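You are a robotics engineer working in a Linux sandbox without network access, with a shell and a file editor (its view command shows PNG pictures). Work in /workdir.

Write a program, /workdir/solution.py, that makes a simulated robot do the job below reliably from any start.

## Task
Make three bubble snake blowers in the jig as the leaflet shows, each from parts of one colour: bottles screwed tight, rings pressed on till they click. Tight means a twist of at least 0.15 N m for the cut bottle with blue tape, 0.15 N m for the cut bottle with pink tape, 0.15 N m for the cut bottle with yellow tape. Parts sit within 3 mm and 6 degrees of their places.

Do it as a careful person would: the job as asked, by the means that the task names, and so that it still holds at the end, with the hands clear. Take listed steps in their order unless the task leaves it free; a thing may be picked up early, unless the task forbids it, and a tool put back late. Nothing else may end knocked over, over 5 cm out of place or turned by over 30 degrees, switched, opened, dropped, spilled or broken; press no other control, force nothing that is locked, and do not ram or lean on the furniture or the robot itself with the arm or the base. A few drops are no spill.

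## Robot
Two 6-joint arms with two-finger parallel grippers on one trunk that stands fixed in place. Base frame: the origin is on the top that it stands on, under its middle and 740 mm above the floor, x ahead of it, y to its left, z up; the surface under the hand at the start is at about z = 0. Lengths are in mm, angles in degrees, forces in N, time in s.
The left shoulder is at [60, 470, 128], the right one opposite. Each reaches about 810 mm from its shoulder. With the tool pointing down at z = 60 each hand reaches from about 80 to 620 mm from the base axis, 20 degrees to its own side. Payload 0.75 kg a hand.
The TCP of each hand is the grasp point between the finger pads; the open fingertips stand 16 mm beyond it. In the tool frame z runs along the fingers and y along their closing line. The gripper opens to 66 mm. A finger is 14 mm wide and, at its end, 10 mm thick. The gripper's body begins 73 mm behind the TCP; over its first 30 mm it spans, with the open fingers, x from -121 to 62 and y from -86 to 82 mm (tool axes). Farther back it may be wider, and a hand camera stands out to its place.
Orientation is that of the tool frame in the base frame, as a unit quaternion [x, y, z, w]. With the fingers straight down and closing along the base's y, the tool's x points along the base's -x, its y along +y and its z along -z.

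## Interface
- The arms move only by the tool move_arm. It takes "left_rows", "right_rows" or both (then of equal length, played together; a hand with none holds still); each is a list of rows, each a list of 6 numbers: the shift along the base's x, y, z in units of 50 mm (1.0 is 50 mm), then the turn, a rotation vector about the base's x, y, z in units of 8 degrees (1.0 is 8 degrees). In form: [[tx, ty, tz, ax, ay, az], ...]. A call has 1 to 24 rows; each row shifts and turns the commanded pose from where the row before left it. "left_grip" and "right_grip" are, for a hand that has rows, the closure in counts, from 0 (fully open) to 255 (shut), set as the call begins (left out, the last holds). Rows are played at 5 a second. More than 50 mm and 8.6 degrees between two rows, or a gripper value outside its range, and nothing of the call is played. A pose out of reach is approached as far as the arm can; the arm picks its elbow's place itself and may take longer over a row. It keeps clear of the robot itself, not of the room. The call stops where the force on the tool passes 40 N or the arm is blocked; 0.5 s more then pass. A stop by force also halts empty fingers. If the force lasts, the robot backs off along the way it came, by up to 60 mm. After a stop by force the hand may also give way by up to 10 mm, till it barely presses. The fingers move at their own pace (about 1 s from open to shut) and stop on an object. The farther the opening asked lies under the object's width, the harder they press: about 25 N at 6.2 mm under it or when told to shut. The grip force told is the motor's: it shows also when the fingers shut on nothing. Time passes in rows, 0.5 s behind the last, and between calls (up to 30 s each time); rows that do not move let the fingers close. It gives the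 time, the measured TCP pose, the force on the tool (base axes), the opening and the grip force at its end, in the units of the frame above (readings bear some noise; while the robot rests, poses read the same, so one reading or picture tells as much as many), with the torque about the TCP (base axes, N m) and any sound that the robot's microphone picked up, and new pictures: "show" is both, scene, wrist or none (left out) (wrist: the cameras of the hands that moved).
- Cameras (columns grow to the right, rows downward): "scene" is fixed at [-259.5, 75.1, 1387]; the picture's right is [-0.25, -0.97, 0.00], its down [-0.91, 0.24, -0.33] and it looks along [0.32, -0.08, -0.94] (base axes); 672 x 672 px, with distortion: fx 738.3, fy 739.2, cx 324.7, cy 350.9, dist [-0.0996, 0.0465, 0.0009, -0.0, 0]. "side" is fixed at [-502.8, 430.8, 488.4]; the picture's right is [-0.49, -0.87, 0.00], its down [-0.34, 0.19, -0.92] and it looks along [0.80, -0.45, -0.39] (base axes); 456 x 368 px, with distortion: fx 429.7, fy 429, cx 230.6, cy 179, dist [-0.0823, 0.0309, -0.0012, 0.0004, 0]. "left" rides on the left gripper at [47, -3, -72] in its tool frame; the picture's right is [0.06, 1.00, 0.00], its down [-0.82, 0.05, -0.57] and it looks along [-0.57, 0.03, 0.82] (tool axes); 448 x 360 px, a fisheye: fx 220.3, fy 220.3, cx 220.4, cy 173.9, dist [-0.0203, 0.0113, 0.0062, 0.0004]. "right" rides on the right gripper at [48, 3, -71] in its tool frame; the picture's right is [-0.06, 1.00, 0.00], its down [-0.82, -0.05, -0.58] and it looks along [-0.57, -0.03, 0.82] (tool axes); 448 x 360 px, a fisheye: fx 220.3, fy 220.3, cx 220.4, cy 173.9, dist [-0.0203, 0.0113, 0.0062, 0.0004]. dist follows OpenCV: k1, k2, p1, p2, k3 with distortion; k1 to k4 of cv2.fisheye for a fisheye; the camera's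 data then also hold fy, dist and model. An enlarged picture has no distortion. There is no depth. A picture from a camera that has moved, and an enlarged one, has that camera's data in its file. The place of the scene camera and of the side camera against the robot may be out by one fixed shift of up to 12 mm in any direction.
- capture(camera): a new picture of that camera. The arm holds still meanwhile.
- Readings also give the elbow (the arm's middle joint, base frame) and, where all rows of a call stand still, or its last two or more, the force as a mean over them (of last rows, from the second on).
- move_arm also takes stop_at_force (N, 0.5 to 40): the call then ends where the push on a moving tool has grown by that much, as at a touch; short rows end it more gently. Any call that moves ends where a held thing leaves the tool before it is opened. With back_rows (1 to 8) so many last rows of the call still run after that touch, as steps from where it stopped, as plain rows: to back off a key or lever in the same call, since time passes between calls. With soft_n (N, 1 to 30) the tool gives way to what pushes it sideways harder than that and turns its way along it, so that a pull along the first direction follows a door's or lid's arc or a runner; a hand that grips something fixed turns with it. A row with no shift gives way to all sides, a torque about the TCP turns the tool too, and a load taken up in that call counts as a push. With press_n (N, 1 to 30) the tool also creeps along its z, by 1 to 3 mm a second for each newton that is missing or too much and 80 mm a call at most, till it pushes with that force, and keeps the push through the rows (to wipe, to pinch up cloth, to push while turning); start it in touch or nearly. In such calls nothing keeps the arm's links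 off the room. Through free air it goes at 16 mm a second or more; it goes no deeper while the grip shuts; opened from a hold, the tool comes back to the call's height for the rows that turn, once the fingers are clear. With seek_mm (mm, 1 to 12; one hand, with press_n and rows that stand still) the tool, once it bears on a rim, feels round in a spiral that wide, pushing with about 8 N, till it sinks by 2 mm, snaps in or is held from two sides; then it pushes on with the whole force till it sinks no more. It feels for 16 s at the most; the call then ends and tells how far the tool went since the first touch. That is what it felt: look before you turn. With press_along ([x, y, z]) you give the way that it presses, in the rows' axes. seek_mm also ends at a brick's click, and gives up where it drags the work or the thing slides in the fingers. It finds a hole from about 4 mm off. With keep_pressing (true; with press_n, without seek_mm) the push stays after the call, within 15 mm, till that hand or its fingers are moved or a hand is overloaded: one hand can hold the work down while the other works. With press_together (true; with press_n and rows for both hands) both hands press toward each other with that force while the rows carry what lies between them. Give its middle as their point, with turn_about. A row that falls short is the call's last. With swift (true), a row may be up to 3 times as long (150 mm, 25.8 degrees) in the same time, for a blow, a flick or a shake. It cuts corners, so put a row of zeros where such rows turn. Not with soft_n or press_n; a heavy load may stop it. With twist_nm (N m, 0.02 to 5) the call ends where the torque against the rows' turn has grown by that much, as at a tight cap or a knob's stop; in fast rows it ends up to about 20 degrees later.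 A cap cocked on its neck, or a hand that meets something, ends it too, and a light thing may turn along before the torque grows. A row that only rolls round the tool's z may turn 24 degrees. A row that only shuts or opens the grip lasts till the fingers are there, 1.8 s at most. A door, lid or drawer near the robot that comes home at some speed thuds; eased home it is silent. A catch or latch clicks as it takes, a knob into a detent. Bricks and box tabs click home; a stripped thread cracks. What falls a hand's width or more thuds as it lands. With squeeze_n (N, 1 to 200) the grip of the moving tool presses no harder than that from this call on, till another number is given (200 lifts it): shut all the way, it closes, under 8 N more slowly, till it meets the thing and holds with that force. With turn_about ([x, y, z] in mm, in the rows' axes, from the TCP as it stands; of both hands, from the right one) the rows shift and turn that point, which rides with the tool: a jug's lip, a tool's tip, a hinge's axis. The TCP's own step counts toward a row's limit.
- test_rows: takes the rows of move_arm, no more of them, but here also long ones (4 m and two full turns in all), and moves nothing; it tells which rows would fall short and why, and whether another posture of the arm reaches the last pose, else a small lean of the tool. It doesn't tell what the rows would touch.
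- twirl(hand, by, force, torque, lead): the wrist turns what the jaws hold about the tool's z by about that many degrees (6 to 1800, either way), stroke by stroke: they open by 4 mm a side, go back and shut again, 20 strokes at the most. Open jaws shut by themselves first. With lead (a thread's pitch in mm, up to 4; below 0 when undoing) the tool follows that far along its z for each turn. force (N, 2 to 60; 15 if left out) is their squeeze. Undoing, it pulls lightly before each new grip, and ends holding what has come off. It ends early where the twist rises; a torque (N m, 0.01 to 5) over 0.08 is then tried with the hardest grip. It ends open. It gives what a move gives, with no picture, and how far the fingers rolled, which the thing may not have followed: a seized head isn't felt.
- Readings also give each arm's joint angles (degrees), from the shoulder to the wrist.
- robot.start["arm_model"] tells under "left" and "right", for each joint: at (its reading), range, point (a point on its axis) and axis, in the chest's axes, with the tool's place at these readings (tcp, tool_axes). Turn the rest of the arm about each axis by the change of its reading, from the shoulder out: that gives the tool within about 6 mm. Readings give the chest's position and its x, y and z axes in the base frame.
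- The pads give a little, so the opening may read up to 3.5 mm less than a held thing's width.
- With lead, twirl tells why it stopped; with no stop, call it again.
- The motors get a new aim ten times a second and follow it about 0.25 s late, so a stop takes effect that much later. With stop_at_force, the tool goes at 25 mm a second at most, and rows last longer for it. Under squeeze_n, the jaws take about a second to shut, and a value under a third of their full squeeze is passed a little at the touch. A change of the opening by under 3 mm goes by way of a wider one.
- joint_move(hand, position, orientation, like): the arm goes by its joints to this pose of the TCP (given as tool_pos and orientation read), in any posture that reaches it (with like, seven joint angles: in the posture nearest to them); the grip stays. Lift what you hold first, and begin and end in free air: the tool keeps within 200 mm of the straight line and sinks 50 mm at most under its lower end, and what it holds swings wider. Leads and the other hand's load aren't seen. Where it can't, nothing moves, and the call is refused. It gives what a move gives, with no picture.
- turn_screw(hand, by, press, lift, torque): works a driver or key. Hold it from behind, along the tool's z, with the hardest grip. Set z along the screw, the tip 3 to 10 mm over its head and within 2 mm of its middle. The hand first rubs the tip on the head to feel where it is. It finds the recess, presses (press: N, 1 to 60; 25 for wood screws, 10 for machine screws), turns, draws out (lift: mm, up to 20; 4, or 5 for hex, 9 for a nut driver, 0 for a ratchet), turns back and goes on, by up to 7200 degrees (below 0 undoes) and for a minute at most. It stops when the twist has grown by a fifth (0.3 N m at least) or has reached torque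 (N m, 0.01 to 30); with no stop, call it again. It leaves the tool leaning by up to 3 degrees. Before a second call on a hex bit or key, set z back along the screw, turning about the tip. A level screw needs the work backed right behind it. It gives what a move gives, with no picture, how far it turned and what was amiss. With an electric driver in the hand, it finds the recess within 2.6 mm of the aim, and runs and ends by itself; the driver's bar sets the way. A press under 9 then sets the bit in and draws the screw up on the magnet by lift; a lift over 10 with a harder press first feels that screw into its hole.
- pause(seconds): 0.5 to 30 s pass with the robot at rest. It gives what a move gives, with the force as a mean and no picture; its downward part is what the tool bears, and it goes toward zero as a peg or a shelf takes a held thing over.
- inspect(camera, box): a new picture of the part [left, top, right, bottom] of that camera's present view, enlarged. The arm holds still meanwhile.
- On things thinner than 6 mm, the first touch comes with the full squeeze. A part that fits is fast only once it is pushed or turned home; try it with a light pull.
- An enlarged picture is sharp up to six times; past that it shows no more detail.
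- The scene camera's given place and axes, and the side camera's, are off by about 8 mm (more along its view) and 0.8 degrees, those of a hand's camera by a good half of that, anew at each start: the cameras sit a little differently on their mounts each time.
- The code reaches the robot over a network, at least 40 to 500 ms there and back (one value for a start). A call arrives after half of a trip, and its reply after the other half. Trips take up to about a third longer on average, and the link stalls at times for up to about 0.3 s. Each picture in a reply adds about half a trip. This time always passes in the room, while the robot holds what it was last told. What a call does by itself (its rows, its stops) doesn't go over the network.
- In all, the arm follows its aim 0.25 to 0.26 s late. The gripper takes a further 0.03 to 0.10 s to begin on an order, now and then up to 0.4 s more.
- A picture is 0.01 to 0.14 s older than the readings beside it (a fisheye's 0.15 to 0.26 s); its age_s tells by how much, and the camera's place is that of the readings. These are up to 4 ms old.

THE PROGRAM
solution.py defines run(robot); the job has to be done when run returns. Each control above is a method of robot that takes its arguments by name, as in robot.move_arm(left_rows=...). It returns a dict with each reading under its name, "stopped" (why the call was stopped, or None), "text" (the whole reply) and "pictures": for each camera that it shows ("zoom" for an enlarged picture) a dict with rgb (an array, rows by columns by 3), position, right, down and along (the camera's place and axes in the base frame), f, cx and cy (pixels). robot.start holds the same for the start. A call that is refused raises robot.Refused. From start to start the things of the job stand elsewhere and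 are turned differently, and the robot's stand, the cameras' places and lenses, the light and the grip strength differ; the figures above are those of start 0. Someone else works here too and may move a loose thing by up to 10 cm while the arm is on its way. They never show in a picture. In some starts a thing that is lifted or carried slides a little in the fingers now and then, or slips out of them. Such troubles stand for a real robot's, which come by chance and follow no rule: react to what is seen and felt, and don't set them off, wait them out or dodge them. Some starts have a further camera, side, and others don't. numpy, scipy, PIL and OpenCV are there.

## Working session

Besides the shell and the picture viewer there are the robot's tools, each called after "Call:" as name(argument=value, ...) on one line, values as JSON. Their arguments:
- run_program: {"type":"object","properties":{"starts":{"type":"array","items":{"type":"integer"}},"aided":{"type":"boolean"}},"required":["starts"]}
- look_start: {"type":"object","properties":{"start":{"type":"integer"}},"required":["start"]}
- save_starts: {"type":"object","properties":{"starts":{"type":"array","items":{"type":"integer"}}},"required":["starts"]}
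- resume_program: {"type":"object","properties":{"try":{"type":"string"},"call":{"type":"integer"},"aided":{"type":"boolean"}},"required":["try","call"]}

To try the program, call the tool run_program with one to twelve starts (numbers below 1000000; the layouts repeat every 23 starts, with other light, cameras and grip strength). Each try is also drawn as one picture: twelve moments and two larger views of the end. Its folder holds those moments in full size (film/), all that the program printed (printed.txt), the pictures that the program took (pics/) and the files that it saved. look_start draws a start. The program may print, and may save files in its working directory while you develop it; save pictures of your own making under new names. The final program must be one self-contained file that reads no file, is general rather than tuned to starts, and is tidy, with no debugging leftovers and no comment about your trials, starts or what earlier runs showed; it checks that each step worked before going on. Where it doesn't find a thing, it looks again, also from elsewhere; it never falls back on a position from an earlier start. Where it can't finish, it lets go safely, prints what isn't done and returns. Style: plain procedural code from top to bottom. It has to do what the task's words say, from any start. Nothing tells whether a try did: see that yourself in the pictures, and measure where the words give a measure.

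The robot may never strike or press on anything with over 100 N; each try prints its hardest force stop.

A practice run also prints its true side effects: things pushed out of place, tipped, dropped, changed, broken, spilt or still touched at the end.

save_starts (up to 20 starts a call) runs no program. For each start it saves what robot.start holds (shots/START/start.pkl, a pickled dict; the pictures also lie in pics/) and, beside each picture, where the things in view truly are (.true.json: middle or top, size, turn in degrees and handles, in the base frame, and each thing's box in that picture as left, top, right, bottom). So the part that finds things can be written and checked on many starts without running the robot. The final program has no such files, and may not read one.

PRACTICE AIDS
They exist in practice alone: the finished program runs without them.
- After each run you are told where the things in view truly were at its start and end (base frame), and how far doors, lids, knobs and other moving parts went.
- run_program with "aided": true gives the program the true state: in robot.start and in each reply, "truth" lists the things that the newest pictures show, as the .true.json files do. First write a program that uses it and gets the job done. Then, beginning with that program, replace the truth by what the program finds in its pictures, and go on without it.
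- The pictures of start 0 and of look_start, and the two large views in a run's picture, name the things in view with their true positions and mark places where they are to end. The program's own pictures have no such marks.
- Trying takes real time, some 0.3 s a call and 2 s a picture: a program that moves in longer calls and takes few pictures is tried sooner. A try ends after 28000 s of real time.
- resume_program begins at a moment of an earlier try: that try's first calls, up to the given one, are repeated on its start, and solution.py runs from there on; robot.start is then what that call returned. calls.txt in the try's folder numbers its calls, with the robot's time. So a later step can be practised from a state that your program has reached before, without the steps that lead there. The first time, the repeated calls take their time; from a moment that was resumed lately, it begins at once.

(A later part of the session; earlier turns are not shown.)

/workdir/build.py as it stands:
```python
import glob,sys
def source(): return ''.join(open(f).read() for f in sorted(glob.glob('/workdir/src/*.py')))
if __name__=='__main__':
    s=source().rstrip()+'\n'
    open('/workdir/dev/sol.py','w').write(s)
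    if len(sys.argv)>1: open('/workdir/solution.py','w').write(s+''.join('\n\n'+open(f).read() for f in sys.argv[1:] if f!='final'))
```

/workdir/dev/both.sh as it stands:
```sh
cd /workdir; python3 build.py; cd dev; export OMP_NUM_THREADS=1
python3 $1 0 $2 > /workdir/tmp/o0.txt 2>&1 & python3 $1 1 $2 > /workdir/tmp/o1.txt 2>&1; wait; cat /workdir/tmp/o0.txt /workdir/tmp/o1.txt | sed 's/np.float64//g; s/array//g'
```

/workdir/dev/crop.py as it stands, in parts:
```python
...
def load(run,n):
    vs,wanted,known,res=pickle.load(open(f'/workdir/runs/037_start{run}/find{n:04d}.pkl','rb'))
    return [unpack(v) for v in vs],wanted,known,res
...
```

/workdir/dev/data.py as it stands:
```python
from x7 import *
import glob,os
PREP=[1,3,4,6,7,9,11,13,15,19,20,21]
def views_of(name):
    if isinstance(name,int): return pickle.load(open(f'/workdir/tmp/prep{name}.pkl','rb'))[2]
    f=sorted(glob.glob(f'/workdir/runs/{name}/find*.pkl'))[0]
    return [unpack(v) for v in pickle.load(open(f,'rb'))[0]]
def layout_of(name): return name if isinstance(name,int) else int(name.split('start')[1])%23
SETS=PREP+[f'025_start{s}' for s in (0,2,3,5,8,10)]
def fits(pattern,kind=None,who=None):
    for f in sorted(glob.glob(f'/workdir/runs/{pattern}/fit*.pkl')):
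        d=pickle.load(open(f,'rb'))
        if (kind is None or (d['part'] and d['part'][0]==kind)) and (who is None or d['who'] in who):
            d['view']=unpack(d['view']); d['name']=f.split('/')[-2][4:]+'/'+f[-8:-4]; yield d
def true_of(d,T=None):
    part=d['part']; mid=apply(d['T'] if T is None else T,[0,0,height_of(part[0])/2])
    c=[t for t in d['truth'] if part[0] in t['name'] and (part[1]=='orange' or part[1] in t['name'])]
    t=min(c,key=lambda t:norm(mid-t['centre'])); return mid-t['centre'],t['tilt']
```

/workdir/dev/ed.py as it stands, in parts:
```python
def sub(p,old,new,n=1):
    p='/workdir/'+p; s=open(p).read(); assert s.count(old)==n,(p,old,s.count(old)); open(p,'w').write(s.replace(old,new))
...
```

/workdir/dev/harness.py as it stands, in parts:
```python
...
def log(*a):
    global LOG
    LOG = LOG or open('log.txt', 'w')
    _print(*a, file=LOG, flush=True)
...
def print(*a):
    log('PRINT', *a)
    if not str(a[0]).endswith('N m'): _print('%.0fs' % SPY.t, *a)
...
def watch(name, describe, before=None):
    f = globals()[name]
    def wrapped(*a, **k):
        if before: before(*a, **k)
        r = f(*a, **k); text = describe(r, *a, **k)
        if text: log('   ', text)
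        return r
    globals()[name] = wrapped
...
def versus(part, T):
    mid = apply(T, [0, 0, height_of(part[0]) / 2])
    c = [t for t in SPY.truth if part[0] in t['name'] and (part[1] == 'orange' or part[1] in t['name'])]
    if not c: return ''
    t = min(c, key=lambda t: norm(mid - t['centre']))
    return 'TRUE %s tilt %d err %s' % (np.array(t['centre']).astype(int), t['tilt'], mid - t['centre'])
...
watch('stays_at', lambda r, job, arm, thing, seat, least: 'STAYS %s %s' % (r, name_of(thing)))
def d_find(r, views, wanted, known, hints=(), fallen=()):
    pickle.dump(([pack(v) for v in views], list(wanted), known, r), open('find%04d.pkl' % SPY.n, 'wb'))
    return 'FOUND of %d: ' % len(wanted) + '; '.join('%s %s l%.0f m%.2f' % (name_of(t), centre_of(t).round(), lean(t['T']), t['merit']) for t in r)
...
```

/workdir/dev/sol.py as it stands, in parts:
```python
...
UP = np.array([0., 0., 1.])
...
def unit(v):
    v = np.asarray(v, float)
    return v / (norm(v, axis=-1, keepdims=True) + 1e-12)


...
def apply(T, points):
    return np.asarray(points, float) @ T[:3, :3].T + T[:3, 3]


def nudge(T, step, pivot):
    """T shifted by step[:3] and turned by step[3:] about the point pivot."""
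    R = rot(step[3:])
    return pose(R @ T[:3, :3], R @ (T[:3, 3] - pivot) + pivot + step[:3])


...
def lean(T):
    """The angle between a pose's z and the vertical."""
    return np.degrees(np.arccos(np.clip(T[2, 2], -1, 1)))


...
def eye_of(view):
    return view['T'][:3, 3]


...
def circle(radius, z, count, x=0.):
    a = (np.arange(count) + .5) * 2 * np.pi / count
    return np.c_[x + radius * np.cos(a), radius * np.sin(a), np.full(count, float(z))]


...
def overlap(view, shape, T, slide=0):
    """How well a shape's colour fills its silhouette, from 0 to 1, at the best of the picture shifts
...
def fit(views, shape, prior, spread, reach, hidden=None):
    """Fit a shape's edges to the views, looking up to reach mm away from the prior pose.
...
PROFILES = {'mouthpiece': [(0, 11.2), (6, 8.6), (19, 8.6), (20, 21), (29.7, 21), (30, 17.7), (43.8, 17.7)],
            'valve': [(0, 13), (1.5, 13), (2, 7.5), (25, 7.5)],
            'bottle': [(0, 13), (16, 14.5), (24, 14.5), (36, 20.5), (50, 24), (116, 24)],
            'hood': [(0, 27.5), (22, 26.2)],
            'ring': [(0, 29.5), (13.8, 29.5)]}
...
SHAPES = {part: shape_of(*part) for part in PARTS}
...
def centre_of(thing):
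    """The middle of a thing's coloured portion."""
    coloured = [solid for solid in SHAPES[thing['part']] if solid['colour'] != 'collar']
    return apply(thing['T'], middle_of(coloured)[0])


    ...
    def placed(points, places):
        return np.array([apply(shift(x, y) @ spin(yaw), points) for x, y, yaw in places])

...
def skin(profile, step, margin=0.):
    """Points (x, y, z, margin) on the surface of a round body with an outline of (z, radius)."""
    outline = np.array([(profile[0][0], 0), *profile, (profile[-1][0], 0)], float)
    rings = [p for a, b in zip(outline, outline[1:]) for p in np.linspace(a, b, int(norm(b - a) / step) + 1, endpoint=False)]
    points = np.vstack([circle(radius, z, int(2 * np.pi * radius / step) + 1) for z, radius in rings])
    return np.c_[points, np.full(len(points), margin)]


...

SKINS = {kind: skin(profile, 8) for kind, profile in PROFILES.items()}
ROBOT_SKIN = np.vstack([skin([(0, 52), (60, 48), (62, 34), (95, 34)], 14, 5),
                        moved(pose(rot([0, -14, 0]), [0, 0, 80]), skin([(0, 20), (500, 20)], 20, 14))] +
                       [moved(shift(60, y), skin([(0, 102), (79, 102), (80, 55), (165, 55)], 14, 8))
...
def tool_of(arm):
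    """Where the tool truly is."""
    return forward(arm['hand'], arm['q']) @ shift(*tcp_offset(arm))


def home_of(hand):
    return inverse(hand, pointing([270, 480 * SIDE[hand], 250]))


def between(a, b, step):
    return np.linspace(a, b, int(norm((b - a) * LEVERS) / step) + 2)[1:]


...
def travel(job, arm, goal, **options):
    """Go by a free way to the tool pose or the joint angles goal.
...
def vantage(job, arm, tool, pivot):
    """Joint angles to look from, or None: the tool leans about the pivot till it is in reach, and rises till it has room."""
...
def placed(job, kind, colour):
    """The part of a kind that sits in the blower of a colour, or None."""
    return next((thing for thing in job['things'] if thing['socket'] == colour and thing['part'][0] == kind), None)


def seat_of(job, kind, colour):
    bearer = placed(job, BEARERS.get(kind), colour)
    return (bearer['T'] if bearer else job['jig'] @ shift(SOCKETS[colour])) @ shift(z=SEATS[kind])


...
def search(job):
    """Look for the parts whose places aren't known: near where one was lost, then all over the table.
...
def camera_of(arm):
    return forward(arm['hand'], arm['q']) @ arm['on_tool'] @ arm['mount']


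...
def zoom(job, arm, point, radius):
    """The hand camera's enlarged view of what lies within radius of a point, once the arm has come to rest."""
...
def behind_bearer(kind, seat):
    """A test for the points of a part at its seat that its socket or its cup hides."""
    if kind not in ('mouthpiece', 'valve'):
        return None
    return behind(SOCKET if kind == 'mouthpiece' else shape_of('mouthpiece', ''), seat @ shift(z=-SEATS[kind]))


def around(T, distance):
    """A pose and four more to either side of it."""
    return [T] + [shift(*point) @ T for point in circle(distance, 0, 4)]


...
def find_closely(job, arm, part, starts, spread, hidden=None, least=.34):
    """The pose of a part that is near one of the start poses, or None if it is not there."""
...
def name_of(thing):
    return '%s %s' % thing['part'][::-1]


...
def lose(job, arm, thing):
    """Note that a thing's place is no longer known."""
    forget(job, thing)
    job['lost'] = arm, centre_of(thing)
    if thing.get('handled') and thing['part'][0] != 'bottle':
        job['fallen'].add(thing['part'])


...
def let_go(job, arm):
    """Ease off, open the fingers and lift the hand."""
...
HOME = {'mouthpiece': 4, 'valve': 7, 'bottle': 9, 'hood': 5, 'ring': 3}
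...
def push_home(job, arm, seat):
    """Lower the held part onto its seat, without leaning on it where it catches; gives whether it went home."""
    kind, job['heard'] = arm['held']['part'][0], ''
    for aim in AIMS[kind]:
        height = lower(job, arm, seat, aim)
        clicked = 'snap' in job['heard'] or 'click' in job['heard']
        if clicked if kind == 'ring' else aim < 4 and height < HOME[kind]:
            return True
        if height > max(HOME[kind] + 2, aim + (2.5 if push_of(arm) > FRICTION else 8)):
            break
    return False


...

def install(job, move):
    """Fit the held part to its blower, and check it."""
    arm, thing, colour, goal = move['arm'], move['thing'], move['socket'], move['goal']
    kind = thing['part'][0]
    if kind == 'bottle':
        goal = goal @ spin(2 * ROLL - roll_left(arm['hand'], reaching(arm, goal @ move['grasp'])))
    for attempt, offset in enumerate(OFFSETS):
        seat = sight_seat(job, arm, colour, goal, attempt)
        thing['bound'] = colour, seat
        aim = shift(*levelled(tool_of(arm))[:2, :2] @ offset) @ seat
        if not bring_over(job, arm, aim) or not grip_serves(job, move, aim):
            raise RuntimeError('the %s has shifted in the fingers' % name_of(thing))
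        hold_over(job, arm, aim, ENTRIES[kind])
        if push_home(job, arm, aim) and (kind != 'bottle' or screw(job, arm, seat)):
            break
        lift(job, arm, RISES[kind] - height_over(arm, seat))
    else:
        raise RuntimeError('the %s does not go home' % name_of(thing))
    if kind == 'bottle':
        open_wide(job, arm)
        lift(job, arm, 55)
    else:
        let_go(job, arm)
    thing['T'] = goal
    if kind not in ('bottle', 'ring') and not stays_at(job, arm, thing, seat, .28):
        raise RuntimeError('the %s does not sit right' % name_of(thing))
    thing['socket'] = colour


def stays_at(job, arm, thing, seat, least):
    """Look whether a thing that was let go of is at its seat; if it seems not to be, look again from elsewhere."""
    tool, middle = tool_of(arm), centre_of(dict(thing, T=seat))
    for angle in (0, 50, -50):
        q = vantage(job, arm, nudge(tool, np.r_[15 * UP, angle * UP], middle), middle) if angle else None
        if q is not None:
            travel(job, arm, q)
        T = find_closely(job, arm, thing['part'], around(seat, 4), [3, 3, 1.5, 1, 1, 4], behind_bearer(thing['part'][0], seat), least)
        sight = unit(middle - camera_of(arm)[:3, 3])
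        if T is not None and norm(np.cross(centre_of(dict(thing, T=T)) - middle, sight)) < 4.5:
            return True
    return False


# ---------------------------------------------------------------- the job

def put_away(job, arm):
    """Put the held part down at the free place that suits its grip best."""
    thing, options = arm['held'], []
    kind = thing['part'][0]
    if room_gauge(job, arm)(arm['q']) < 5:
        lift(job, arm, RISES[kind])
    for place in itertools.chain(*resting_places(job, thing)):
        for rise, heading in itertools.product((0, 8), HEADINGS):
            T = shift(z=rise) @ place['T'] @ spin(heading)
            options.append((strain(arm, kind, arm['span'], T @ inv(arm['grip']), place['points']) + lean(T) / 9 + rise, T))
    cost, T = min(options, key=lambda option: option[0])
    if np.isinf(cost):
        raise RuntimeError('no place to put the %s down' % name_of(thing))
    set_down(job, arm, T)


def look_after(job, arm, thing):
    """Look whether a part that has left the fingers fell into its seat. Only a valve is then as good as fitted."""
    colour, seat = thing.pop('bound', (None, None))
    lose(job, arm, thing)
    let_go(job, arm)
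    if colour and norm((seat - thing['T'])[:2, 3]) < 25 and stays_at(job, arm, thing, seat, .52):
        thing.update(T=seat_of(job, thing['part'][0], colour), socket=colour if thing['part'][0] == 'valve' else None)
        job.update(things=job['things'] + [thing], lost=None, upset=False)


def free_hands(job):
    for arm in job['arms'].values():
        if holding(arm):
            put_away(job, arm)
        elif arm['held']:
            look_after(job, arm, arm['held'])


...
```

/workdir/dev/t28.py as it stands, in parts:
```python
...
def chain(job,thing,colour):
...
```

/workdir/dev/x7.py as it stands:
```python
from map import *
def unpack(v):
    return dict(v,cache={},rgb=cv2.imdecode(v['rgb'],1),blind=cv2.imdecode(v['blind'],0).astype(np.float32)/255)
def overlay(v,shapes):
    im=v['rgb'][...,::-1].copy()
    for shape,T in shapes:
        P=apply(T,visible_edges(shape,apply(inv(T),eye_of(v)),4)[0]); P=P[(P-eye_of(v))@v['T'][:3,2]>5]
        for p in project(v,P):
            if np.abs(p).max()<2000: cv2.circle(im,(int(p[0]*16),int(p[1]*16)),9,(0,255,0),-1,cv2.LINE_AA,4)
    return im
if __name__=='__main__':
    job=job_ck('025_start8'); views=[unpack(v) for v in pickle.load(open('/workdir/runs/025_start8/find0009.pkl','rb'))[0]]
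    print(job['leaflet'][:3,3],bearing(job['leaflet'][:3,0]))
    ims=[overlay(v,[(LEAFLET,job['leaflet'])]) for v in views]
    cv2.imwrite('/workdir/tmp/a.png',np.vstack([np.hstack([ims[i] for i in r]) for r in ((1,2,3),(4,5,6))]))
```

View /workdir/tmp/c.png

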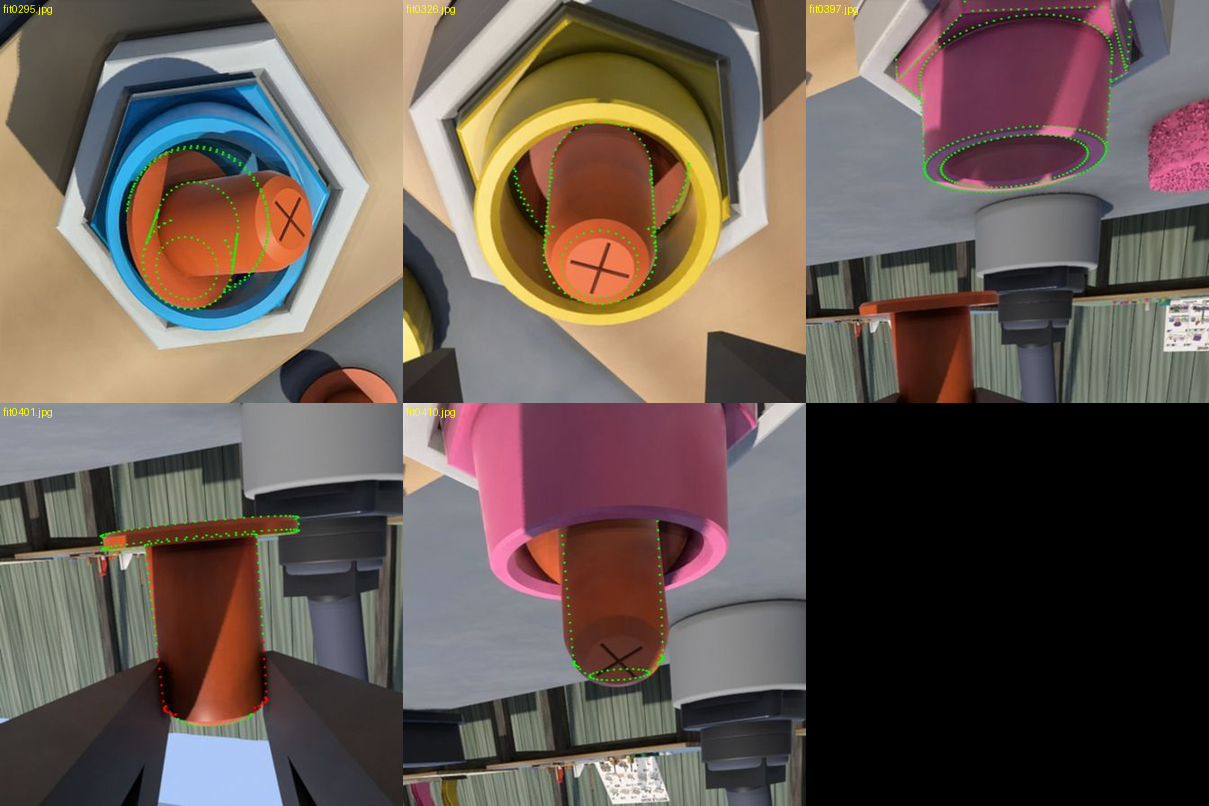

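```bash
cd /workdir; cat > dev/t29.py <<'EOF'
from data import *
def askew(seat):
    return [nudge(seat, np.r_[3.5*side+4.5*UP, 38*np.cross(UP,side)], apply(seat,12*UP)) for side in circle(1,0,8)]
def score(view,part,starts,spread,hidden):
    best=(0,None)
    for start in starts:
        for reach in (6,3):
            T,s=fit([view],SHAPES[part],start,spread,reach,hidden); m=overlap(view,SHAPES[part],T)[0]
            if (m+s)/2>best[0]: best=((m+s)/2,T,s,m)
    return best
if __name__=='__main__':
  for i,d in enumerate(fits('03[1578]*','valve',('stays_at',))):
    if i%2!=int(sys.argv[1]): continue
    seat=d['prior']; hid=behind_bearer('valve',seat)
    try: e,t=true_of(d)
    except ValueError: e,t=np.zeros(3),-1
    if norm(e)>20: continue
    a=score(d['view'],d['part'],around(seat,4),d['spread'],hid); b=score(d['view'],d['part'],askew(seat),[3,3,1.5,4,4,4],hid)
    el=np.degrees(np.arcsin(unit(eye_of(d['view'])-seat[:3,3])[2]))
    if t>5 or b[0]>a[0]-.06 or a[0]<.45: print(d['name'],'true',t,'elev %.0f'%el,'up %.2f s%.2f m%.2f'%(a[0],a[2],a[3]),'askew %.2f s%.2f m%.2f lean %.0f'%(b[0],b[2],b[3],lean(b[1])),flush=True)
EOF
timeout 570 bash dev/both.sh t29.py; python3 - <<'EOF'
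import re,glob,collections,numpy as np
D=collections.defaultdict(list)
for f in glob.glob('/workdir/runs/03[1578]*/log.txt'):
    last=None
    for l in open(f):
        m=re.search(r'lower to (\S+) got (\S+) off \[\s*(\S+)\s+(\S+)\s*\]',l)
        if m: last=np.hypot(float(m[3]),float(m[4]))
        m=re.search(r'STAYS True \w+ (\w+)',l)
        if m and last is not None: D[m[1]].append(last); last=None
        if 'DROP' in l: last=None
for k,a in D.items(): print(k,len(a),np.percentile(a,[50,90,97]).round(1),np.sort(a)[-4:].round(1))
EOF
```

```text
start23/0186 true 0 elev 71 up 0.62 s0.39 m0.85 askew 0.57 s0.27 m0.87 lean 31
start25/0239 true 0 elev 64 up 0.60 s0.45 m0.76 askew 0.56 s0.33 m0.80 lean 39
start26/0207 true 0 elev 69 up 0.53 s0.32 m0.74 askew 0.49 s0.25 m0.74 lean 33
start26/0281 true 0 elev 60 up 0.50 s0.33 m0.66 askew 0.45 s0.17 m0.73 lean 40
start29/0274 true 0 elev 87 up 0.68 s0.45 m0.90 askew 0.66 s0.43 m0.90 lean 15
start34/0249 true 0 elev 63 up 0.54 s0.38 m0.70 askew 0.50 s0.21 m0.78 lean 37
start201/0258 true -1 elev 71 up 0.51 s0.30 m0.72 askew 0.46 s0.18 m0.74 lean 27
start202/0152 true -1 elev 72 up 0.49 s0.30 m0.68 askew 0.44 s0.21 m0.66 lean 25
start204/0179 true -1 elev 73 up 0.52 s0.33 m0.72 askew 0.47 s0.21 m0.73 lean 27
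start205/0155 true -1 elev 73 up 0.65 s0.57 m0.72 askew 0.60 s0.48 m0.72 lean 1
start208/0179 true -1 elev 65 up 0.46 s0.29 m0.63 askew 0.43 s0.20 m0.67 lean 34
start208/0247 true -1 elev 55 up 0.48 s0.32 m0.65 askew 0.46 s0.20 m0.73 lean 59
start51/0497 true 0 elev 27 up 0.37 s0.36 m0.37 askew 0.38 s0.39 m0.37 lean 34
start69/0506 true 0 elev 87 up 0.23 s0.09 m0.37 askew 0.22 s0.09 m0.35 lean 9
start69/0514 true 0 elev 81 up 0.47 s0.28 m0.66 askew 0.46 s0.26 m0.65 lean 16
start62/0457 true 0 elev 29 up 0.43 s0.44 m0.42 askew 0.46 s0.48 m0.43 lean 36
start70/0292 true 46 elev 75 up 0.51 s0.19 m0.82 askew 0.71 s0.53 m0.89 lean 46
start23/0236 true 0 elev 71 up 0.59 s0.46 m0.72 askew 0.58 s0.46 m0.71 lean 1
start25/0276 true 0 elev 82 up 0.58 s0.43 m0.73 askew 0.58 s0.43 m0.73 lean 17
start29/0236 true 0 elev 64 up 0.49 s0.31 m0.68 askew 0.44 s0.19 m0.70 lean 36
start31/0262 true 0 elev 43 up 0.50 s0.42 m0.57 askew 0.48 s0.36 m0.59 lean 28
start43/0276 true 0 elev 74 up 0.56 s0.45 m0.68 askew 0.56 s0.45 m0.67 lean 3
start201/0230 true -1 elev 71 up 0.52 s0.27 m0.78 askew 0.53 s0.27 m0.78 lean 5
start202/0187 true -1 elev 57 up 0.52 s0.34 m0.70 askew 0.46 s0.19 m0.73 lean 61
start207/0260 true -1 elev 72 up 0.44 s0.24 m0.64 askew 0.40 s0.15 m0.64 lean 23
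start209/0197 true -1 elev 85 up 0.52 s0.40 m0.63 askew 0.50 s0.37 m0.64 lean 4
start211/0206 true -1 elev 73 up 0.32 s0.21 m0.43 askew 0.36 s0.24 m0.48 lean 28
start51/0583 true 0 elev 29 up 0.45 s0.48 m0.43 askew 0.40 s0.39 m0.40 lean 50
start69/0466 true 0 elev 75 up 0.53 s0.32 m0.74 askew 0.48 s0.25 m0.72 lean 23
start69/0510 true 0 elev 87 up 0.24 s0.13 m0.36 askew 0.23 s0.10 m0.36 lean 13
start57/0387 true 0 elev 52 up 0.45 s0.32 m0.58 askew 0.41 s0.15 m0.66 lean 43
start62/0383 true 0 elev 77 up 0.59 s0.46 m0.72 askew 0.54 s0.36 m0.72 lean 5
start62/0567 true 0 elev 33 up 0.50 s0.51 m0.50 askew 0.53 s0.54 m0.52 lean 37
start64/0374 true 0 elev 67 up 0.29 s0.09 m0.49 askew 0.39 s0.14 m0.64 lean 33
start64/0512 true 0 elev 31 up 0.49 s0.48 m0.51 askew 0.46 s0.42 m0.50 lean 36
start70/0295 true 46 elev 77 up 0.56 s0.29 m0.83 askew 0.70 s0.49 m0.91 lean 47
start70/0410 true 31 elev 24 up 0.31 s0.19 m0.43 askew 0.42 s0.43 m0.41 lean 32
mouthpiece 84 [0.8 1.7 2.9] [2.9 2.9 3.2 3.7]
valve 74 [1.1 2.  2.7] [2.4 2.8 2.9 7.8]
bottle 35 [1.  2.6 3.5] [2.7 3.  3.5 3.6]
hood 33 [0.9 1.8 2.2] [1.8 2.  2.1 3.2]
ring 33 [0.9 2.  2.3] [2.1 2.1 2.2 2.3]
```

```bash
cd /workdir; python3 - <<'EOF'
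import sys; sys.path.insert(0,'dev')
from ed import *
sub('src/f_motion.py',"SKINS = {kind: skin(profile, 8) for kind, profile in PROFILES.items()}\n","SKINS = {kind: skin(profile, 8) for kind, profile in PROFILES.items()}\nSKINS['mouthpiece'] = skin(PROFILES['mouthpiece'] + [(43.8, 14.4), (30, 14.4)], 8)  # with its cup open\n")
sub('src/i_skills.py',"""        if clicked if kind == 'ring' else aim < 4 and height < HOME[kind]:
            return True
""","""        aside = norm((arm['held']['T'] - seat)[:2, 3]) > 5.5
        if clicked if kind == 'ring' else aim < 4 and height < HOME[kind] and not aside:
            return True
""")
sub('src/i_skills.py',"        if height > max(HOME[kind] + 2,","        if aside or height > max(HOME[kind] + 2,")
between('src/i_skills.py',"    thing['T'] = goal\n",None,'''    thing['T'] = goal
    if kind not in ('bottle', 'ring') and not stays_at(job, arm, thing, seat, .28) or kind == 'valve' and leans(job, arm, thing, seat):
        raise RuntimeError('the %s does not sit right' % name_of(thing))
    thing['socket'] = colour


''')
between('src/i_skills.py',"def install(job, move):","def install(job, move):",'''def stays_at(job, arm, thing, seat, least):
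    """Look whether a thing that was let go of is at its seat; if it seems not to be, look again from elsewhere."""
    tool, middle = tool_of(arm), centre_of(dict(thing, T=seat))
    for angle in (0, 50, -50):
        q = vantage(job, arm, nudge(tool, np.r_[15 * UP, angle * UP], middle), middle) if angle else None
        if q is not None:
            travel(job, arm, q)
        T = find_closely(job, arm, thing['part'], around(seat, 4), [3, 3, 1.5, 1, 1, 4], behind_bearer(thing['part'][0], seat), least)
        sight = unit(middle - camera_of(arm)[:3, 3])
        if T is not None and norm(np.cross(centre_of(dict(thing, T=T)) - middle, sight)) < 4.5:
            return True
    return False


def leans(job, arm, valve, seat):
    """Look whether a valve leans in its cup; if it does, its pose is noted."""
    def best_fit(starts, slack):
        return max((fit([view], SHAPES[valve['part']], start, [3, 3, 1.5, slack, slack, 4], reach, behind_bearer('valve', seat))
                    for start in starts for reach in (6, 3)), key=lambda result: result[1])

    middle = apply(seat, 12 * UP)
    view = zoom(job, arm, middle, 25)
    T, support = best_fit([nudge(seat, np.r_[3.5 * side + 4.5 * UP, 38 * np.cross(UP, side)], middle) for side in circle(1, 0, 8)], 4)
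    if lean(T) < 20 or support < best_fit(around(seat, 4), 1)[1] + .12:
        return False
    valve['T'] = T
    return True


''')
sub('src/i_skills.py',"""    if kind not in ('bottle', 'ring') and not stays_at(job, arm, thing, seat, .28) or kind == 'valve' and leans(job, arm, thing, seat):
""","""    seated = kind in ('bottle', 'ring') or stays_at(job, arm, thing, seat, .28)  # the twist or the click has told
    if kind == 'valve' and leans(job, arm, thing, seat) or not seated:
""")
between('src/j_job.py','def look_after(','def free_hands','''def look_after(job, arm, thing):
    """Look whether a part that has left the fingers fell into its seat. Only an upright valve is then as good as fitted."""
    kind, (colour, seat) = thing['part'][0], thing.pop('bound', (None, None))
    lose(job, arm, thing)
    let_go(job, arm)
    if colour and norm((seat - thing['T'])[:2, 3]) < 25 and stays_at(job, arm, thing, seat, .4 if kind == 'valve' else .52):
        thing['T'] = seat_of(job, kind, colour)
        if kind == 'valve' and not leans(job, arm, thing, seat):
            thing['socket'] = colour
        job.update(things=job['things'] + [thing], lost=None, upset=False)


''')
sub('dev/harness.py',"def d_find(","watch('leans', lambda r, job, arm, thing, seat: 'LEANS %s %s' % (r, versus(thing['part'], thing['T'])))\ndef d_find(")
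EOF
python3 build.py; cat > dev/t30.py <<'EOF'
from t28 import *
import sol
def ck2(run,n):
    job=pickle.load(open(f'/workdir/runs/{run}/ck_{n}.pkl','rb'))[0]
    for h,a in job['arms'].items(): a.update(q=home_of(h),held=None,width=66,failed=[])
    return job
if sys.argv[1]=='0':
    for i,d in enumerate(fits('03[1578]*','valve',('stays_at',))):
        try: e,t=true_of(d)
        except ValueError: e,t=np.zeros(3),-1
        if norm(e)>20 or (i%2 and t<5): continue
        sol.zoom=lambda *a: d['view']; v=dict(part=d['part'],T=d['prior'])
        r=sol.leans(None,None,v,d['prior'])
        if r or t>5: print(d['name'],t,r,lean(v['T']).round(),true_of(d,v['T'])[0] if t>=0 else '')
else:
    for k,side in enumerate([None]+list(circle(1,0,4))):
        job=ck2('038_start70',326); v=placed(job,'valve','blue'); v['socket']=None; seat=v['T']
        job['things']=[t for t in job['things'] if t['part'][0]!='valve' or t is v or t['socket']]
        if side is not None: v['T']=nudge(seat,np.r_[3.5*side+4.5*UP,(31,46)[k%2]*np.cross(UP,side)],apply(seat,12*UP))
        print(side,*chain(job,v,'blue'),sep=' | ',flush=True)
EOF
timeout 570 bash dev/both.sh t30.py
```

```text
start70/0292 46 True 46.0 [ 8.5  3.3 -0.3]
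start70/0295 46 True 47.0 [8.6 4.  0.5]
start70/0410 31 True 32.0 [8.  4.  0.2]
None | valve c5 left h22 t0/0 -> blue l0 (1s)
[0.7 0.7 0. ] | valve c6 left h22 t16/30 -> blue l0 (1s)
[-0.7  0.7  0. ] | valve c5 right h22 t3/30 -> blue l0 (1s)
[-0.7 -0.7  0. ] | valve c6 right h22 t31/15 -> blue l0 (1s)
[ 0.7 -0.7  0. ] | valve c4 right h22 t16/15 -> blue l0 (1s)
```

```bash
cd /workdir; rm -f RESUME; python3 build.py dev/harness.py
```

```text
(no output)
```

Call:
run_program(starts=[300,301,302,303,304,305,306,307])

```text
start 300: the program ran to its end; ended at 1220 s after 684 calls; force stops 0; side effects: none; picture: runs/039_start300/film.png
truly, at the start (base frame, mm): blue mouthpiece middle [175.0, 54.0, 22.0], turned -105.0 degrees; one-way valve middle [254.0, 256.0, 13.0], turned 152.0 degrees; blue terry hood middle [154.0, -590.0, 11.0], turned -116.0 degrees; pink mouthpiece middle [580.0, 142.0, 22.0], turned -65.0 degrees; one-way valve middle [40.0, 110.0, 13.0], turned -29.0 degrees; pink terry hood middle [446.0, -18.0, 11.0], turned 158.0 degrees; yellow mouthpiece middle [225.0, -140.0, 22.0], turned 5.0 degrees; one-way valve middle [371.0, -5.0, 13.0], turned -8.0 degrees; yellow terry hood middle [147.0, -236.0, 11.0], turned 60.0 degrees; cut bottle with blue tape middle [390.0, -295.0, 30.0], turned 103.0 degrees; blue clamp ring middle [442.0, -455.0, 7.0], turned -112.0 degrees; cut bottle with pink tape middle [451.0, 361.0, 58.0], turned -32.0 degrees; pink clamp ring middle [428.0, -336.0, 7.0], turned -100.0 degrees; cut bottle with yellow tape middle [259.0, 333.0, 58.0], turned 0.0 degrees; yellow clamp ring middle [397.0, -207.0, 7.0], turned 3.0 degrees; peg board middle [415.0, 190.0, 17.0], turned -90.0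 degrees
truly, at the end (base frame, mm): blue mouthpiece middle [305.0, 5.0, 35.0], turned -92.0 degrees; one-way valve middle [305.0, -101.0, 56.0], turned 40.0 degrees; blue terry hood middle [305.0, 5.0, 152.0], turned -158.0 degrees; pink mouthpiece middle [305.0, -100.0, 35.0], turned -91.0 degrees; one-way valve middle [304.0, 5.0, 56.0], turned -27.0 degrees; pink terry hood middle [305.0, -100.0, 152.0], turned 176.0 degrees; yellow mouthpiece middle [305.0, -205.0, 35.0], turned 28.0 degrees; one-way valve middle [304.0, -206.0, 56.0], turned 37.0 degrees; yellow terry hood middle [305.0, -205.0, 152.0], turned 48.0 degrees; cut bottle with blue tape middle [305.0, 5.0, 103.0], turned 31.0 degrees; blue clamp ring middle [305.0, 5.0, 158.0], turned -45.0 degrees; cut bottle with pink tape middle [305.0, -100.0, 103.0], turned 8.0 degrees; pink clamp ring middle [305.0, -100.0, 158.0], turned -68.0 degrees; cut bottle with yellow tape middle [305.0, -205.0, 103.0], turned 48.0 degrees; yellow clamp ring middle [305.0, -205.0, 158.0], turned 9.0 degrees; peg board middle [415.0, 190.0, 17.0], turned -90.0 degrees
1220s All three blowers are assembled.

start 301: the program ran to its end; ended at 1255 s after 656 calls; force stops 0; side effects: none; picture: runs/039_start301/film.png
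truly, at the start (base frame, mm): blue mouthpiece middle [142.0, 155.0, 22.0], turned 162.0 degrees; one-way valve middle [342.0, 324.0, 13.0], turned 67.0 degrees; blue terry hood middle [211.0, -27.0, 11.0], turned 4.0 degrees; pink mouthpiece middle [166.0, 233.0, 22.0], turned -68.0 degrees; one-way valve middle [206.0, 528.0, 13.0], turned -51.0 degrees; pink terry hood middle [440.0, -137.0, 11.0], turned 89.0 degrees; yellow mouthpiece middle [233.0, 152.0, 22.0], turned 77.0 degrees; one-way valve middle [262.0, 525.0, 13.0], turned -147.0 degrees; yellow terry hood middle [218.0, -198.0, 11.0], turned -137.0 degrees; cut bottle with blue tape middle [364.0, -33.0, 58.0], turned 57.0 degrees; blue clamp ring middle [434.0, -246.0, 7.0], turned 123.0 degrees; cut bottle with pink tape middle [362.0, 118.0, 58.0], turned -162.0 degrees; pink clamp ring middle [274.0, -294.0, 7.0], turned -149.0 degrees; cut bottle with yellow tape middle [233.0, 316.0, 58.0], turned -56.0 degrees; yellow clamp ring middle [216.0, -444.0, 7.0], turned 150.0 degrees; peg board middle [415.0, 390.0, 17.0], turned -90.0 degrees
truly, at the end (base frame, mm): blue mouthpiece middle [305.0, 205.0, 35.0], turned 148.0 degrees; one-way valve middle [304.0, -4.0, 56.0], turned 138.0 degrees; blue terry hood middle [305.0, 205.0, 152.0], turned 76.0 degrees; pink mouthpiece middle [305.0, 100.0, 35.0], turned 28.0 degrees; one-way valve middle [304.0, 99.0, 56.0], turned 157.0 degrees; pink terry hood middle [305.0, 100.0, 152.0], turned 91.0 degrees; yellow mouthpiece middle [305.0, -5.0, 35.0], turned 88.0 degrees; one-way valve middle [305.0, 206.0, 56.0], turned 142.0 degrees; yellow terry hood middle [305.0, -5.0, 152.0], turned -137.0 degrees; cut bottle with blue tape middle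 [305.0, 205.0, 103.0], turned 117.0 degrees; blue clamp ring middle [305.0, 205.0, 158.0], turned -161.0 degrees; cut bottle with pink tape middle [305.0, 100.0, 103.0], turned -118.0 degrees; pink clamp ring middle [305.0, 100.0, 158.0], turned 136.0 degrees; cut bottle with yellow tape middle [305.0, -5.0, 103.0], turned 50.0 degrees; yellow clamp ring middle [305.0, -5.0, 158.0], turned -16.0 degrees; peg board middle [415.0, 390.0, 17.0], turned -90.0 degrees
290s the orange valve is not where it was
1254s All three blowers are assembled.

start 302: the program ran to its end; ended at 1576 s after 853 calls; force stops 0; side effects: none; picture: runs/039_start302/film.png
truly, at the start (base frame, mm): blue mouthpiece middle [272.0, 294.0, 22.0], turned -103.0 degrees; one-way valve middle [93.0, 315.0, 13.0], turned 2.0 degrees; blue terry hood middle [281.0, -516.0, 11.0], turned 43.0 degrees; pink mouthpiece middle [166.0, 385.0, 22.0], turned 178.0 degrees; one-way valve middle [215.0, 132.0, 13.0], turned -113.0 degrees; pink terry hood middle [159.0, 19.0, 11.0], turned 54.0 degrees; yellow mouthpiece middle [155.0, 217.0, 22.0], turned -26.0 degrees; one-way valve middle [380.0, -6.0, 13.0], turned -43.0 degrees; yellow terry hood middle [188.0, -226.0, 11.0], turned 47.0 degrees; cut bottle with blue tape middle [156.0, 160.0, 24.0], turned -66.0 degrees; blue clamp ring middle [426.0, -188.0, 7.0], turned 141.0 degrees; cut bottle with pink tape middle [344.0, 366.0, 58.0], turned -65.0 degrees; pink clamp ring middle [326.0, -406.0, 7.0], turned 138.0 degrees; cut bottle with yellow tape middle [305.0, 250.0, 24.0], turned 94.0 degrees; yellow clamp ring middle [140.0, -83.0, 7.0], turned -37.0 degrees; peg board middle [426.0, 241.0, 17.0],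 turned -91.0 degrees
truly, at the end (base frame, mm): blue mouthpiece middle [305.0, 55.0, 35.0], turned 88.0 degrees; one-way valve middle [304.0, -51.0, 56.0], turned -133.0 degrees; blue terry hood middle [305.0, 54.0, 152.0], turned 25.0 degrees; pink mouthpiece middle [305.0, -50.0, 35.0], turned 150.0 degrees; one-way valve middle [305.0, 55.0, 56.0], turned -110.0 degrees; pink terry hood middle [305.0, -51.0, 152.0], turned 31.0 degrees; yellow mouthpiece middle [305.0, -155.0, 35.0], turned 149.0 degrees; one-way valve middle [304.0, -155.0, 56.0], turned -31.0 degrees; yellow terry hood middle [305.0, -155.0, 152.0], turned 40.0 degrees; cut bottle with blue tape middle [305.0, 55.0, 103.0], turned -61.0 degrees; blue clamp ring middle [305.0, 55.0, 158.0], turned 141.0 degrees; cut bottle with pink tape middle [305.0, -50.0, 103.0], turned -21.0 degrees; pink clamp ring middle [305.0, -51.0, 158.0], turned 171.0 degrees; cut bottle with yellow tape middle [305.0, -155.0, 103.0], turned -1.0 degrees; yellow clamp ring middle [305.0, -155.0, 158.0], turned -66.0 degrees; peg board middle [426.0, 241.0, 17.0], turned -91.0 degrees
554s the fingers did not get down round the blue bottle
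1445s the pink ring does not go home
1576s All three blowers are assembled.

start 303: the program ran to its end; ended at 1199 s after 654 calls; force stops 0; side effects: none; picture: runs/039_start303/film.png
truly, at the start (base frame, mm): blue mouthpiece middle [167.0, -47.0, 22.0], turned 74.0 degrees; one-way valve middle [41.0, 181.0, 13.0], turned -116.0 degrees; blue terry hood middle [207.0, -151.0, 11.0], turned 175.0 degrees; pink mouthpiece middle [116.0, 91.0, 22.0], turned -57.0 degrees; one-way valve middle [215.0, 515.0, 13.0], turned -65.0 degrees; pink terry hood middle [416.0, -133.0, 11.0], turned 105.0 degrees; yellow mouthpiece middle [356.0, 159.0, 20.0], turned -169.0 degrees; one-way valve middle [222.0, 222.0, 13.0], turned 46.0 degrees; yellow terry hood middle [250.0, -507.0, 11.0], turned 159.0 degrees; cut bottle with blue tape middle [246.0, 10.0, 58.0], turned -150.0 degrees; blue clamp ring middle [435.0, 10.0, 7.0], turned 107.0 degrees; cut bottle with pink tape middle [199.0, 385.0, 58.0], turned -116.0 degrees; pink clamp ring middle [249.0, -389.0, 7.0], turned -16.0 degrees; cut bottle with yellow tape middle [391.0, 89.0, 58.0], turned 86.0 degrees; yellow clamp ring middle [114.0, -153.0, 7.0], turned 38.0 degrees; leaflet middle [625.0, -1.0, 133.0], turned -90.0 degrees
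truly, at the end (base frame, mm): blue mouthpiece middle [305.0, 105.0, 35.0], turned 88.0 degrees; one-way valve middle [304.0, 106.0, 56.0], turned -69.0 degrees; blue terry hood middle [306.0, 104.0, 152.0], turned 156.0 degrees; pink mouthpiece middle [305.0, 0.0, 35.0], turned -33.0 degrees; one-way valve middle [306.0, -104.0, 56.0], turned -55.0 degrees; pink terry hood middle [305.0, 0.0, 152.0], turned 63.0 degrees; yellow mouthpiece middle [305.0, -105.0, 35.0], turned -152.0 degrees; one-way valve middle [305.0, 0.0, 56.0], turned 93.0 degrees; yellow terry hood middle [304.0, -105.0, 152.0], turned -124.0 degrees; cut bottle with blue tape middle [305.0, 105.0, 103.0], turned -12.0 degrees; blue clamp ring middle [305.0, 105.0, 158.0], turned 91.0 degrees; cut bottle with pink tape middle [305.0, 0.0, 103.0], turned -38.0 degrees; pink clamp ring middle [305.0, 0.0, 158.0], turned 99.0 degrees; cut bottle with yellow tape middle [305.0, -105.0, 103.0], turned 141.0 degrees; yellow clamp ring middle [305.0, -105.0, 158.0], turned 14.0 degrees; peg board middle [415.0, 290.0, 17.0], turned -90.0 degrees
1199s All three blowers are assembled.

start 304: the program ran to its end; ended at 1319 s after 658 calls; force stops 0; side effects: none; picture: runs/039_start304/film.png
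truly, at the start (base frame, mm): blue mouthpiece middle [240.0, -24.0, 22.0], turned 1.0 degrees; one-way valve middle [244.0, 80.0, 13.0], turned 120.0 degrees; blue terry hood middle [331.0, -416.0, 11.0], turned 147.0 degrees; pink mouthpiece middle [86.0, -11.0, 22.0], turned -153.0 degrees; one-way valve middle [555.0, 301.0, 13.0], turned -36.0 degrees; pink terry hood middle [102.0, -599.0, 11.0], turned -106.0 degrees; yellow mouthpiece middle [223.0, 146.0, 22.0], turned -10.0 degrees; one-way valve middle [79.0, 102.0, 13.0], turned 9.0 degrees; yellow terry hood middle [216.0, -227.0, 11.0], turned 27.0 degrees; cut bottle with blue tape middle [366.0, -194.0, 58.0], turned 36.0 degrees; blue clamp ring middle [438.0, -311.0, 7.0], turned -38.0 degrees; cut bottle with pink tape middle [200.0, 288.0, 58.0], turned 96.0 degrees; pink clamp ring middle [439.0, -485.0, 7.0], turned -95.0 degrees; cut bottle with yellow tape middle [348.0, 261.0, 72.0], turned 110.0 degrees; yellow clamp ring middle [116.0, -183.0, 7.0], turned -158.0 degrees; peg board middle [323.0, 259.0, 17.0], turned -98.0 degrees
truly, at the end (base frame, mm): blue mouthpiece middle [305.0, 5.0, 35.0], turned 28.0 degrees; one-way valve middle [305.0, -101.0, 56.0], turned 94.0 degrees; blue terry hood middle [305.0, 4.0, 152.0], turned -168.0 degrees; pink mouthpiece middle [305.0, -100.0, 35.0], turned -92.0 degrees; one-way valve middle [304.0, 4.0, 56.0], turned -86.0 degrees; pink terry hood middle [304.0, -101.0, 152.0], turned 91.0 degrees; yellow mouthpiece middle [305.0, -205.0, 35.0], turned -92.0 degrees; one-way valve middle [304.0, -206.0, 56.0], turned -55.0 degrees; yellow terry hood middle [305.0, -205.0, 152.0], turned -84.0 degrees; cut bottle with blue tape middle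 [305.0, 5.0, 103.0], turned 173.0 degrees; blue clamp ring middle [305.0, 5.0, 158.0], turned 6.0 degrees; cut bottle with pink tape middle [305.0, -100.0, 103.0], turned 158.0 degrees; pink clamp ring middle [305.0, -100.0, 158.0], turned -42.0 degrees; cut bottle with yellow tape middle [305.0, -205.0, 103.0], turned 145.0 degrees; yellow clamp ring middle [305.0, -205.0, 158.0], turned 169.0 degrees; peg board middle [323.0, 259.0, 17.0], turned -98.0 degrees
1318s All three blowers are assembled.

start 305: the program ran to its end; ended at 1185 s after 621 calls; force stops 0; side effects: none; picture: runs/039_start305/film.png
truly, at the start (base frame, mm): blue mouthpiece middle [185.0, 12.0, 22.0], turned -97.0 degrees; one-way valve middle [229.0, 370.0, 13.0], turned -30.0 degrees; blue terry hood middle [83.0, -334.0, 11.0], turned 70.0 degrees; pink mouthpiece middle [206.0, 204.0, 22.0], turned -166.0 degrees; one-way valve middle [177.0, 265.0, 13.0], turned 30.0 degrees; pink terry hood middle [152.0, -120.0, 11.0], turned 11.0 degrees; yellow mouthpiece middle [551.0, 238.0, 22.0], turned -97.0 degrees; one-way valve middle [81.0, 7.0, 13.0], turned 84.0 degrees; yellow terry hood middle [250.0, -536.0, 11.0], turned 150.0 degrees; cut bottle with blue tape middle [414.0, 50.0, 58.0], turned 134.0 degrees; blue clamp ring middle [464.0, -91.0, 7.0], turned -179.0 degrees; cut bottle with pink tape middle [329.0, -92.0, 70.0], turned 143.0 degrees; pink clamp ring middle [433.0, -386.0, 7.0], turned 127.0 degrees; cut bottle with yellow tape middle [132.0, 184.0, 58.0], turned 129.0 degrees; yellow clamp ring middle [392.0, -276.0, 7.0], turned -154.0 degrees; peg board middle [415.0, 240.0, 17.0], turned -90.0 degrees
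truly, at the end (base frame, mm): blue mouthpiece middle [305.0, 55.0, 35.0], turned -91.0 degrees; one-way valve middle [304.0, 55.0, 56.0], turned -58.0 degrees; blue terry hood middle [305.0, 54.0, 152.0], turned -94.0 degrees; pink mouthpiece middle [305.0, -50.0, 35.0], turned -153.0 degrees; one-way valve middle [306.0, -50.0, 56.0], turned 54.0 degrees; pink terry hood middle [305.0, -51.0, 152.0], turned -8.0 degrees; yellow mouthpiece middle [305.0, -155.0, 35.0], turned -152.0 degrees; one-way valve middle [306.0, -155.0, 56.0], turned 120.0 degrees; yellow terry hood middle [305.0, -155.0, 152.0], turned -138.0 degrees; cut bottle with blue tape middle [305.0, 55.0, 103.0], turned 128.0 degrees; blue clamp ring middle [305.0, 55.0, 158.0], turned -160.0 degrees; cut bottle with pink tape middle [305.0, -50.0, 103.0], turned -98.0 degrees; pink clamp ring middle [305.0, -50.0, 158.0], turned 150.0 degrees; cut bottle with yellow tape middle [305.0, -155.0, 103.0], turned -128.0 degrees; yellow clamp ring middle [305.0, -155.0, 158.0], turned -141.0 degrees; peg board middle [415.0, 240.0, 17.0], turned -90.0 degrees
1185s All three blowers are assembled.

start 306: the program ran to its end; ended at 1157 s after 674 calls; force stops 0; side effects: none; picture: runs/039_start306/film.png
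truly, at the start (base frame, mm): blue mouthpiece middle [266.0, 396.0, 22.0], turned 70.0 degrees; one-way valve middle [459.0, 100.0, 13.0], turned 37.0 degrees; blue terry hood middle [194.0, -229.0, 11.0], turned -145.0 degrees; pink mouthpiece middle [228.0, 110.0, 22.0], turned -131.0 degrees; one-way valve middle [596.0, 333.0, 13.0], turned -157.0 degrees; pink terry hood middle [191.0, -58.0, 11.0], turned 13.0 degrees; yellow mouthpiece middle [386.0, 25.0, 22.0], turned -156.0 degrees; one-way valve middle [110.0, 109.0, 13.0], turned 100.0 degrees; yellow terry hood middle [189.0, -365.0, 11.0], turned -3.0 degrees; cut bottle with blue tape middle [447.0, -139.0, 58.0], turned -2.0 degrees; blue clamp ring middle [339.0, -294.0, 7.0], turned -132.0 degrees; cut bottle with pink tape middle [194.0, 272.0, 58.0], turned 57.0 degrees; pink clamp ring middle [395.0, -423.0, 7.0], turned 75.0 degrees; cut bottle with yellow tape middle [265.0, 286.0, 24.0], turned -163.0 degrees; yellow clamp ring middle [451.0, -244.0, 7.0], turned 170.0 degrees; peg board middle [415.0, 290.0, 17.0], turned -90.0 degrees
truly, at the end (base frame, mm): blue mouthpiece middle [305.0, 105.0, 35.0], turned -32.0 degrees; one-way valve middle [304.0, 1.0, 56.0], turned 28.0 degrees; blue terry hood middle [305.0, 105.0, 152.0], turned 38.0 degrees; pink mouthpiece middle [305.0, 0.0, 35.0], turned -152.0 degrees; one-way valve middle [306.0, -106.0, 56.0], turned 143.0 degrees; pink terry hood middle [305.0, 0.0, 152.0], turned 26.0 degrees; yellow mouthpiece middle [305.0, -105.0, 35.0], turned -151.0 degrees; one-way valve middle [304.0, 105.0, 56.0], turned 132.0 degrees; yellow terry hood middle [305.0, -106.0, 152.0], turned 64.0 degrees; cut bottle with blue tape middle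 [305.0, 105.0, 103.0], turned 105.0 degrees; blue clamp ring middle [305.0, 105.0, 158.0], turned 162.0 degrees; cut bottle with pink tape middle [305.0, 0.0, 103.0], turned 154.0 degrees; pink clamp ring middle [305.0, 0.0, 158.0], turned 113.0 degrees; cut bottle with yellow tape middle [305.0, -105.0, 103.0], turned 44.0 degrees; yellow clamp ring middle [305.0, -105.0, 158.0], turned -167.0 degrees; peg board middle [415.0, 290.0, 17.0], turned -90.0 degrees
1157s All three blowers are assembled.

start 307: the program ran to its end; ended at 1369 s after 715 calls; force stops 0; side effects: none; picture: runs/039_start307/film.png
truly, at the start (base frame, mm): blue mouthpiece middle [200.0, 318.0, 22.0], turned 74.0 degrees; one-way valve middle [528.0, 73.0, 13.0], turned -130.0 degrees; blue terry hood middle [95.0, -73.0, 11.0], turned 82.0 degrees; pink mouthpiece middle [332.0, 198.0, 22.0], turned 28.0 degrees; one-way valve middle [334.0, 318.0, 13.0], turned -3.0 degrees; pink terry hood middle [206.0, 34.0, 11.0], turned 161.0 degrees; yellow mouthpiece middle [343.0, 404.0, 22.0], turned -70.0 degrees; one-way valve middle [272.0, 117.0, 13.0], turned -138.0 degrees; yellow terry hood middle [188.0, -380.0, 11.0], turned 18.0 degrees; cut bottle with blue tape middle [134.0, 127.0, 58.0], turned -18.0 degrees; blue clamp ring middle [227.0, -199.0, 7.0], turned 69.0 degrees; cut bottle with pink tape middle [224.0, 233.0, 58.0], turned 34.0 degrees; pink clamp ring middle [360.0, -568.0, 7.0], turned -72.0 degrees; cut bottle with yellow tape middle [362.0, 103.0, 58.0], turned 30.0 degrees; yellow clamp ring middle [380.0, -154.0, 7.0], turned 3.0 degrees; peg board middle [414.0, 196.0, 17.0], turned -91.0 degrees
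truly, at the end (base frame, mm): blue mouthpiece middle [305.0, 5.0, 35.0], turned 89.0 degrees; one-way valve middle [304.0, -206.0, 56.0], turned -146.0 degrees; blue terry hood middle [304.0, 5.0, 152.0], turned 64.0 degrees; pink mouthpiece middle [305.0, -100.0, 35.0], turned 88.0 degrees; one-way valve middle [305.0, 6.0, 56.0], turned -24.0 degrees; pink terry hood middle [305.0, -101.0, 152.0], turned -162.0 degrees; yellow mouthpiece middle [305.0, -205.0, 35.0], turned 88.0 degrees; one-way valve middle [306.0, -101.0, 56.0], turned -153.0 degrees; yellow terry hood middle [305.0, -206.0, 152.0], turned 27.0 degrees; cut bottle with blue tape middle [305.0, 5.0, 103.0], turned 123.0 degrees; blue clamp ring middle [305.0, 5.0, 158.0], turned 177.0 degrees; cut bottle with pink tape middle [305.0, -100.0, 103.0], turned 108.0 degrees; pink clamp ring middle [305.0, -100.0, 158.0], turned 3.0 degrees; cut bottle with yellow tape middle [305.0, -205.0, 103.0], turned 95.0 degrees; yellow clamp ring middle [305.0, -205.0, 158.0], turned 50.0 degrees; peg board middle [414.0, 196.0, 17.0], turned -91.0 degrees
217s the yellow mouthpiece is not where it was
1369s All three blowers are assembled.
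```

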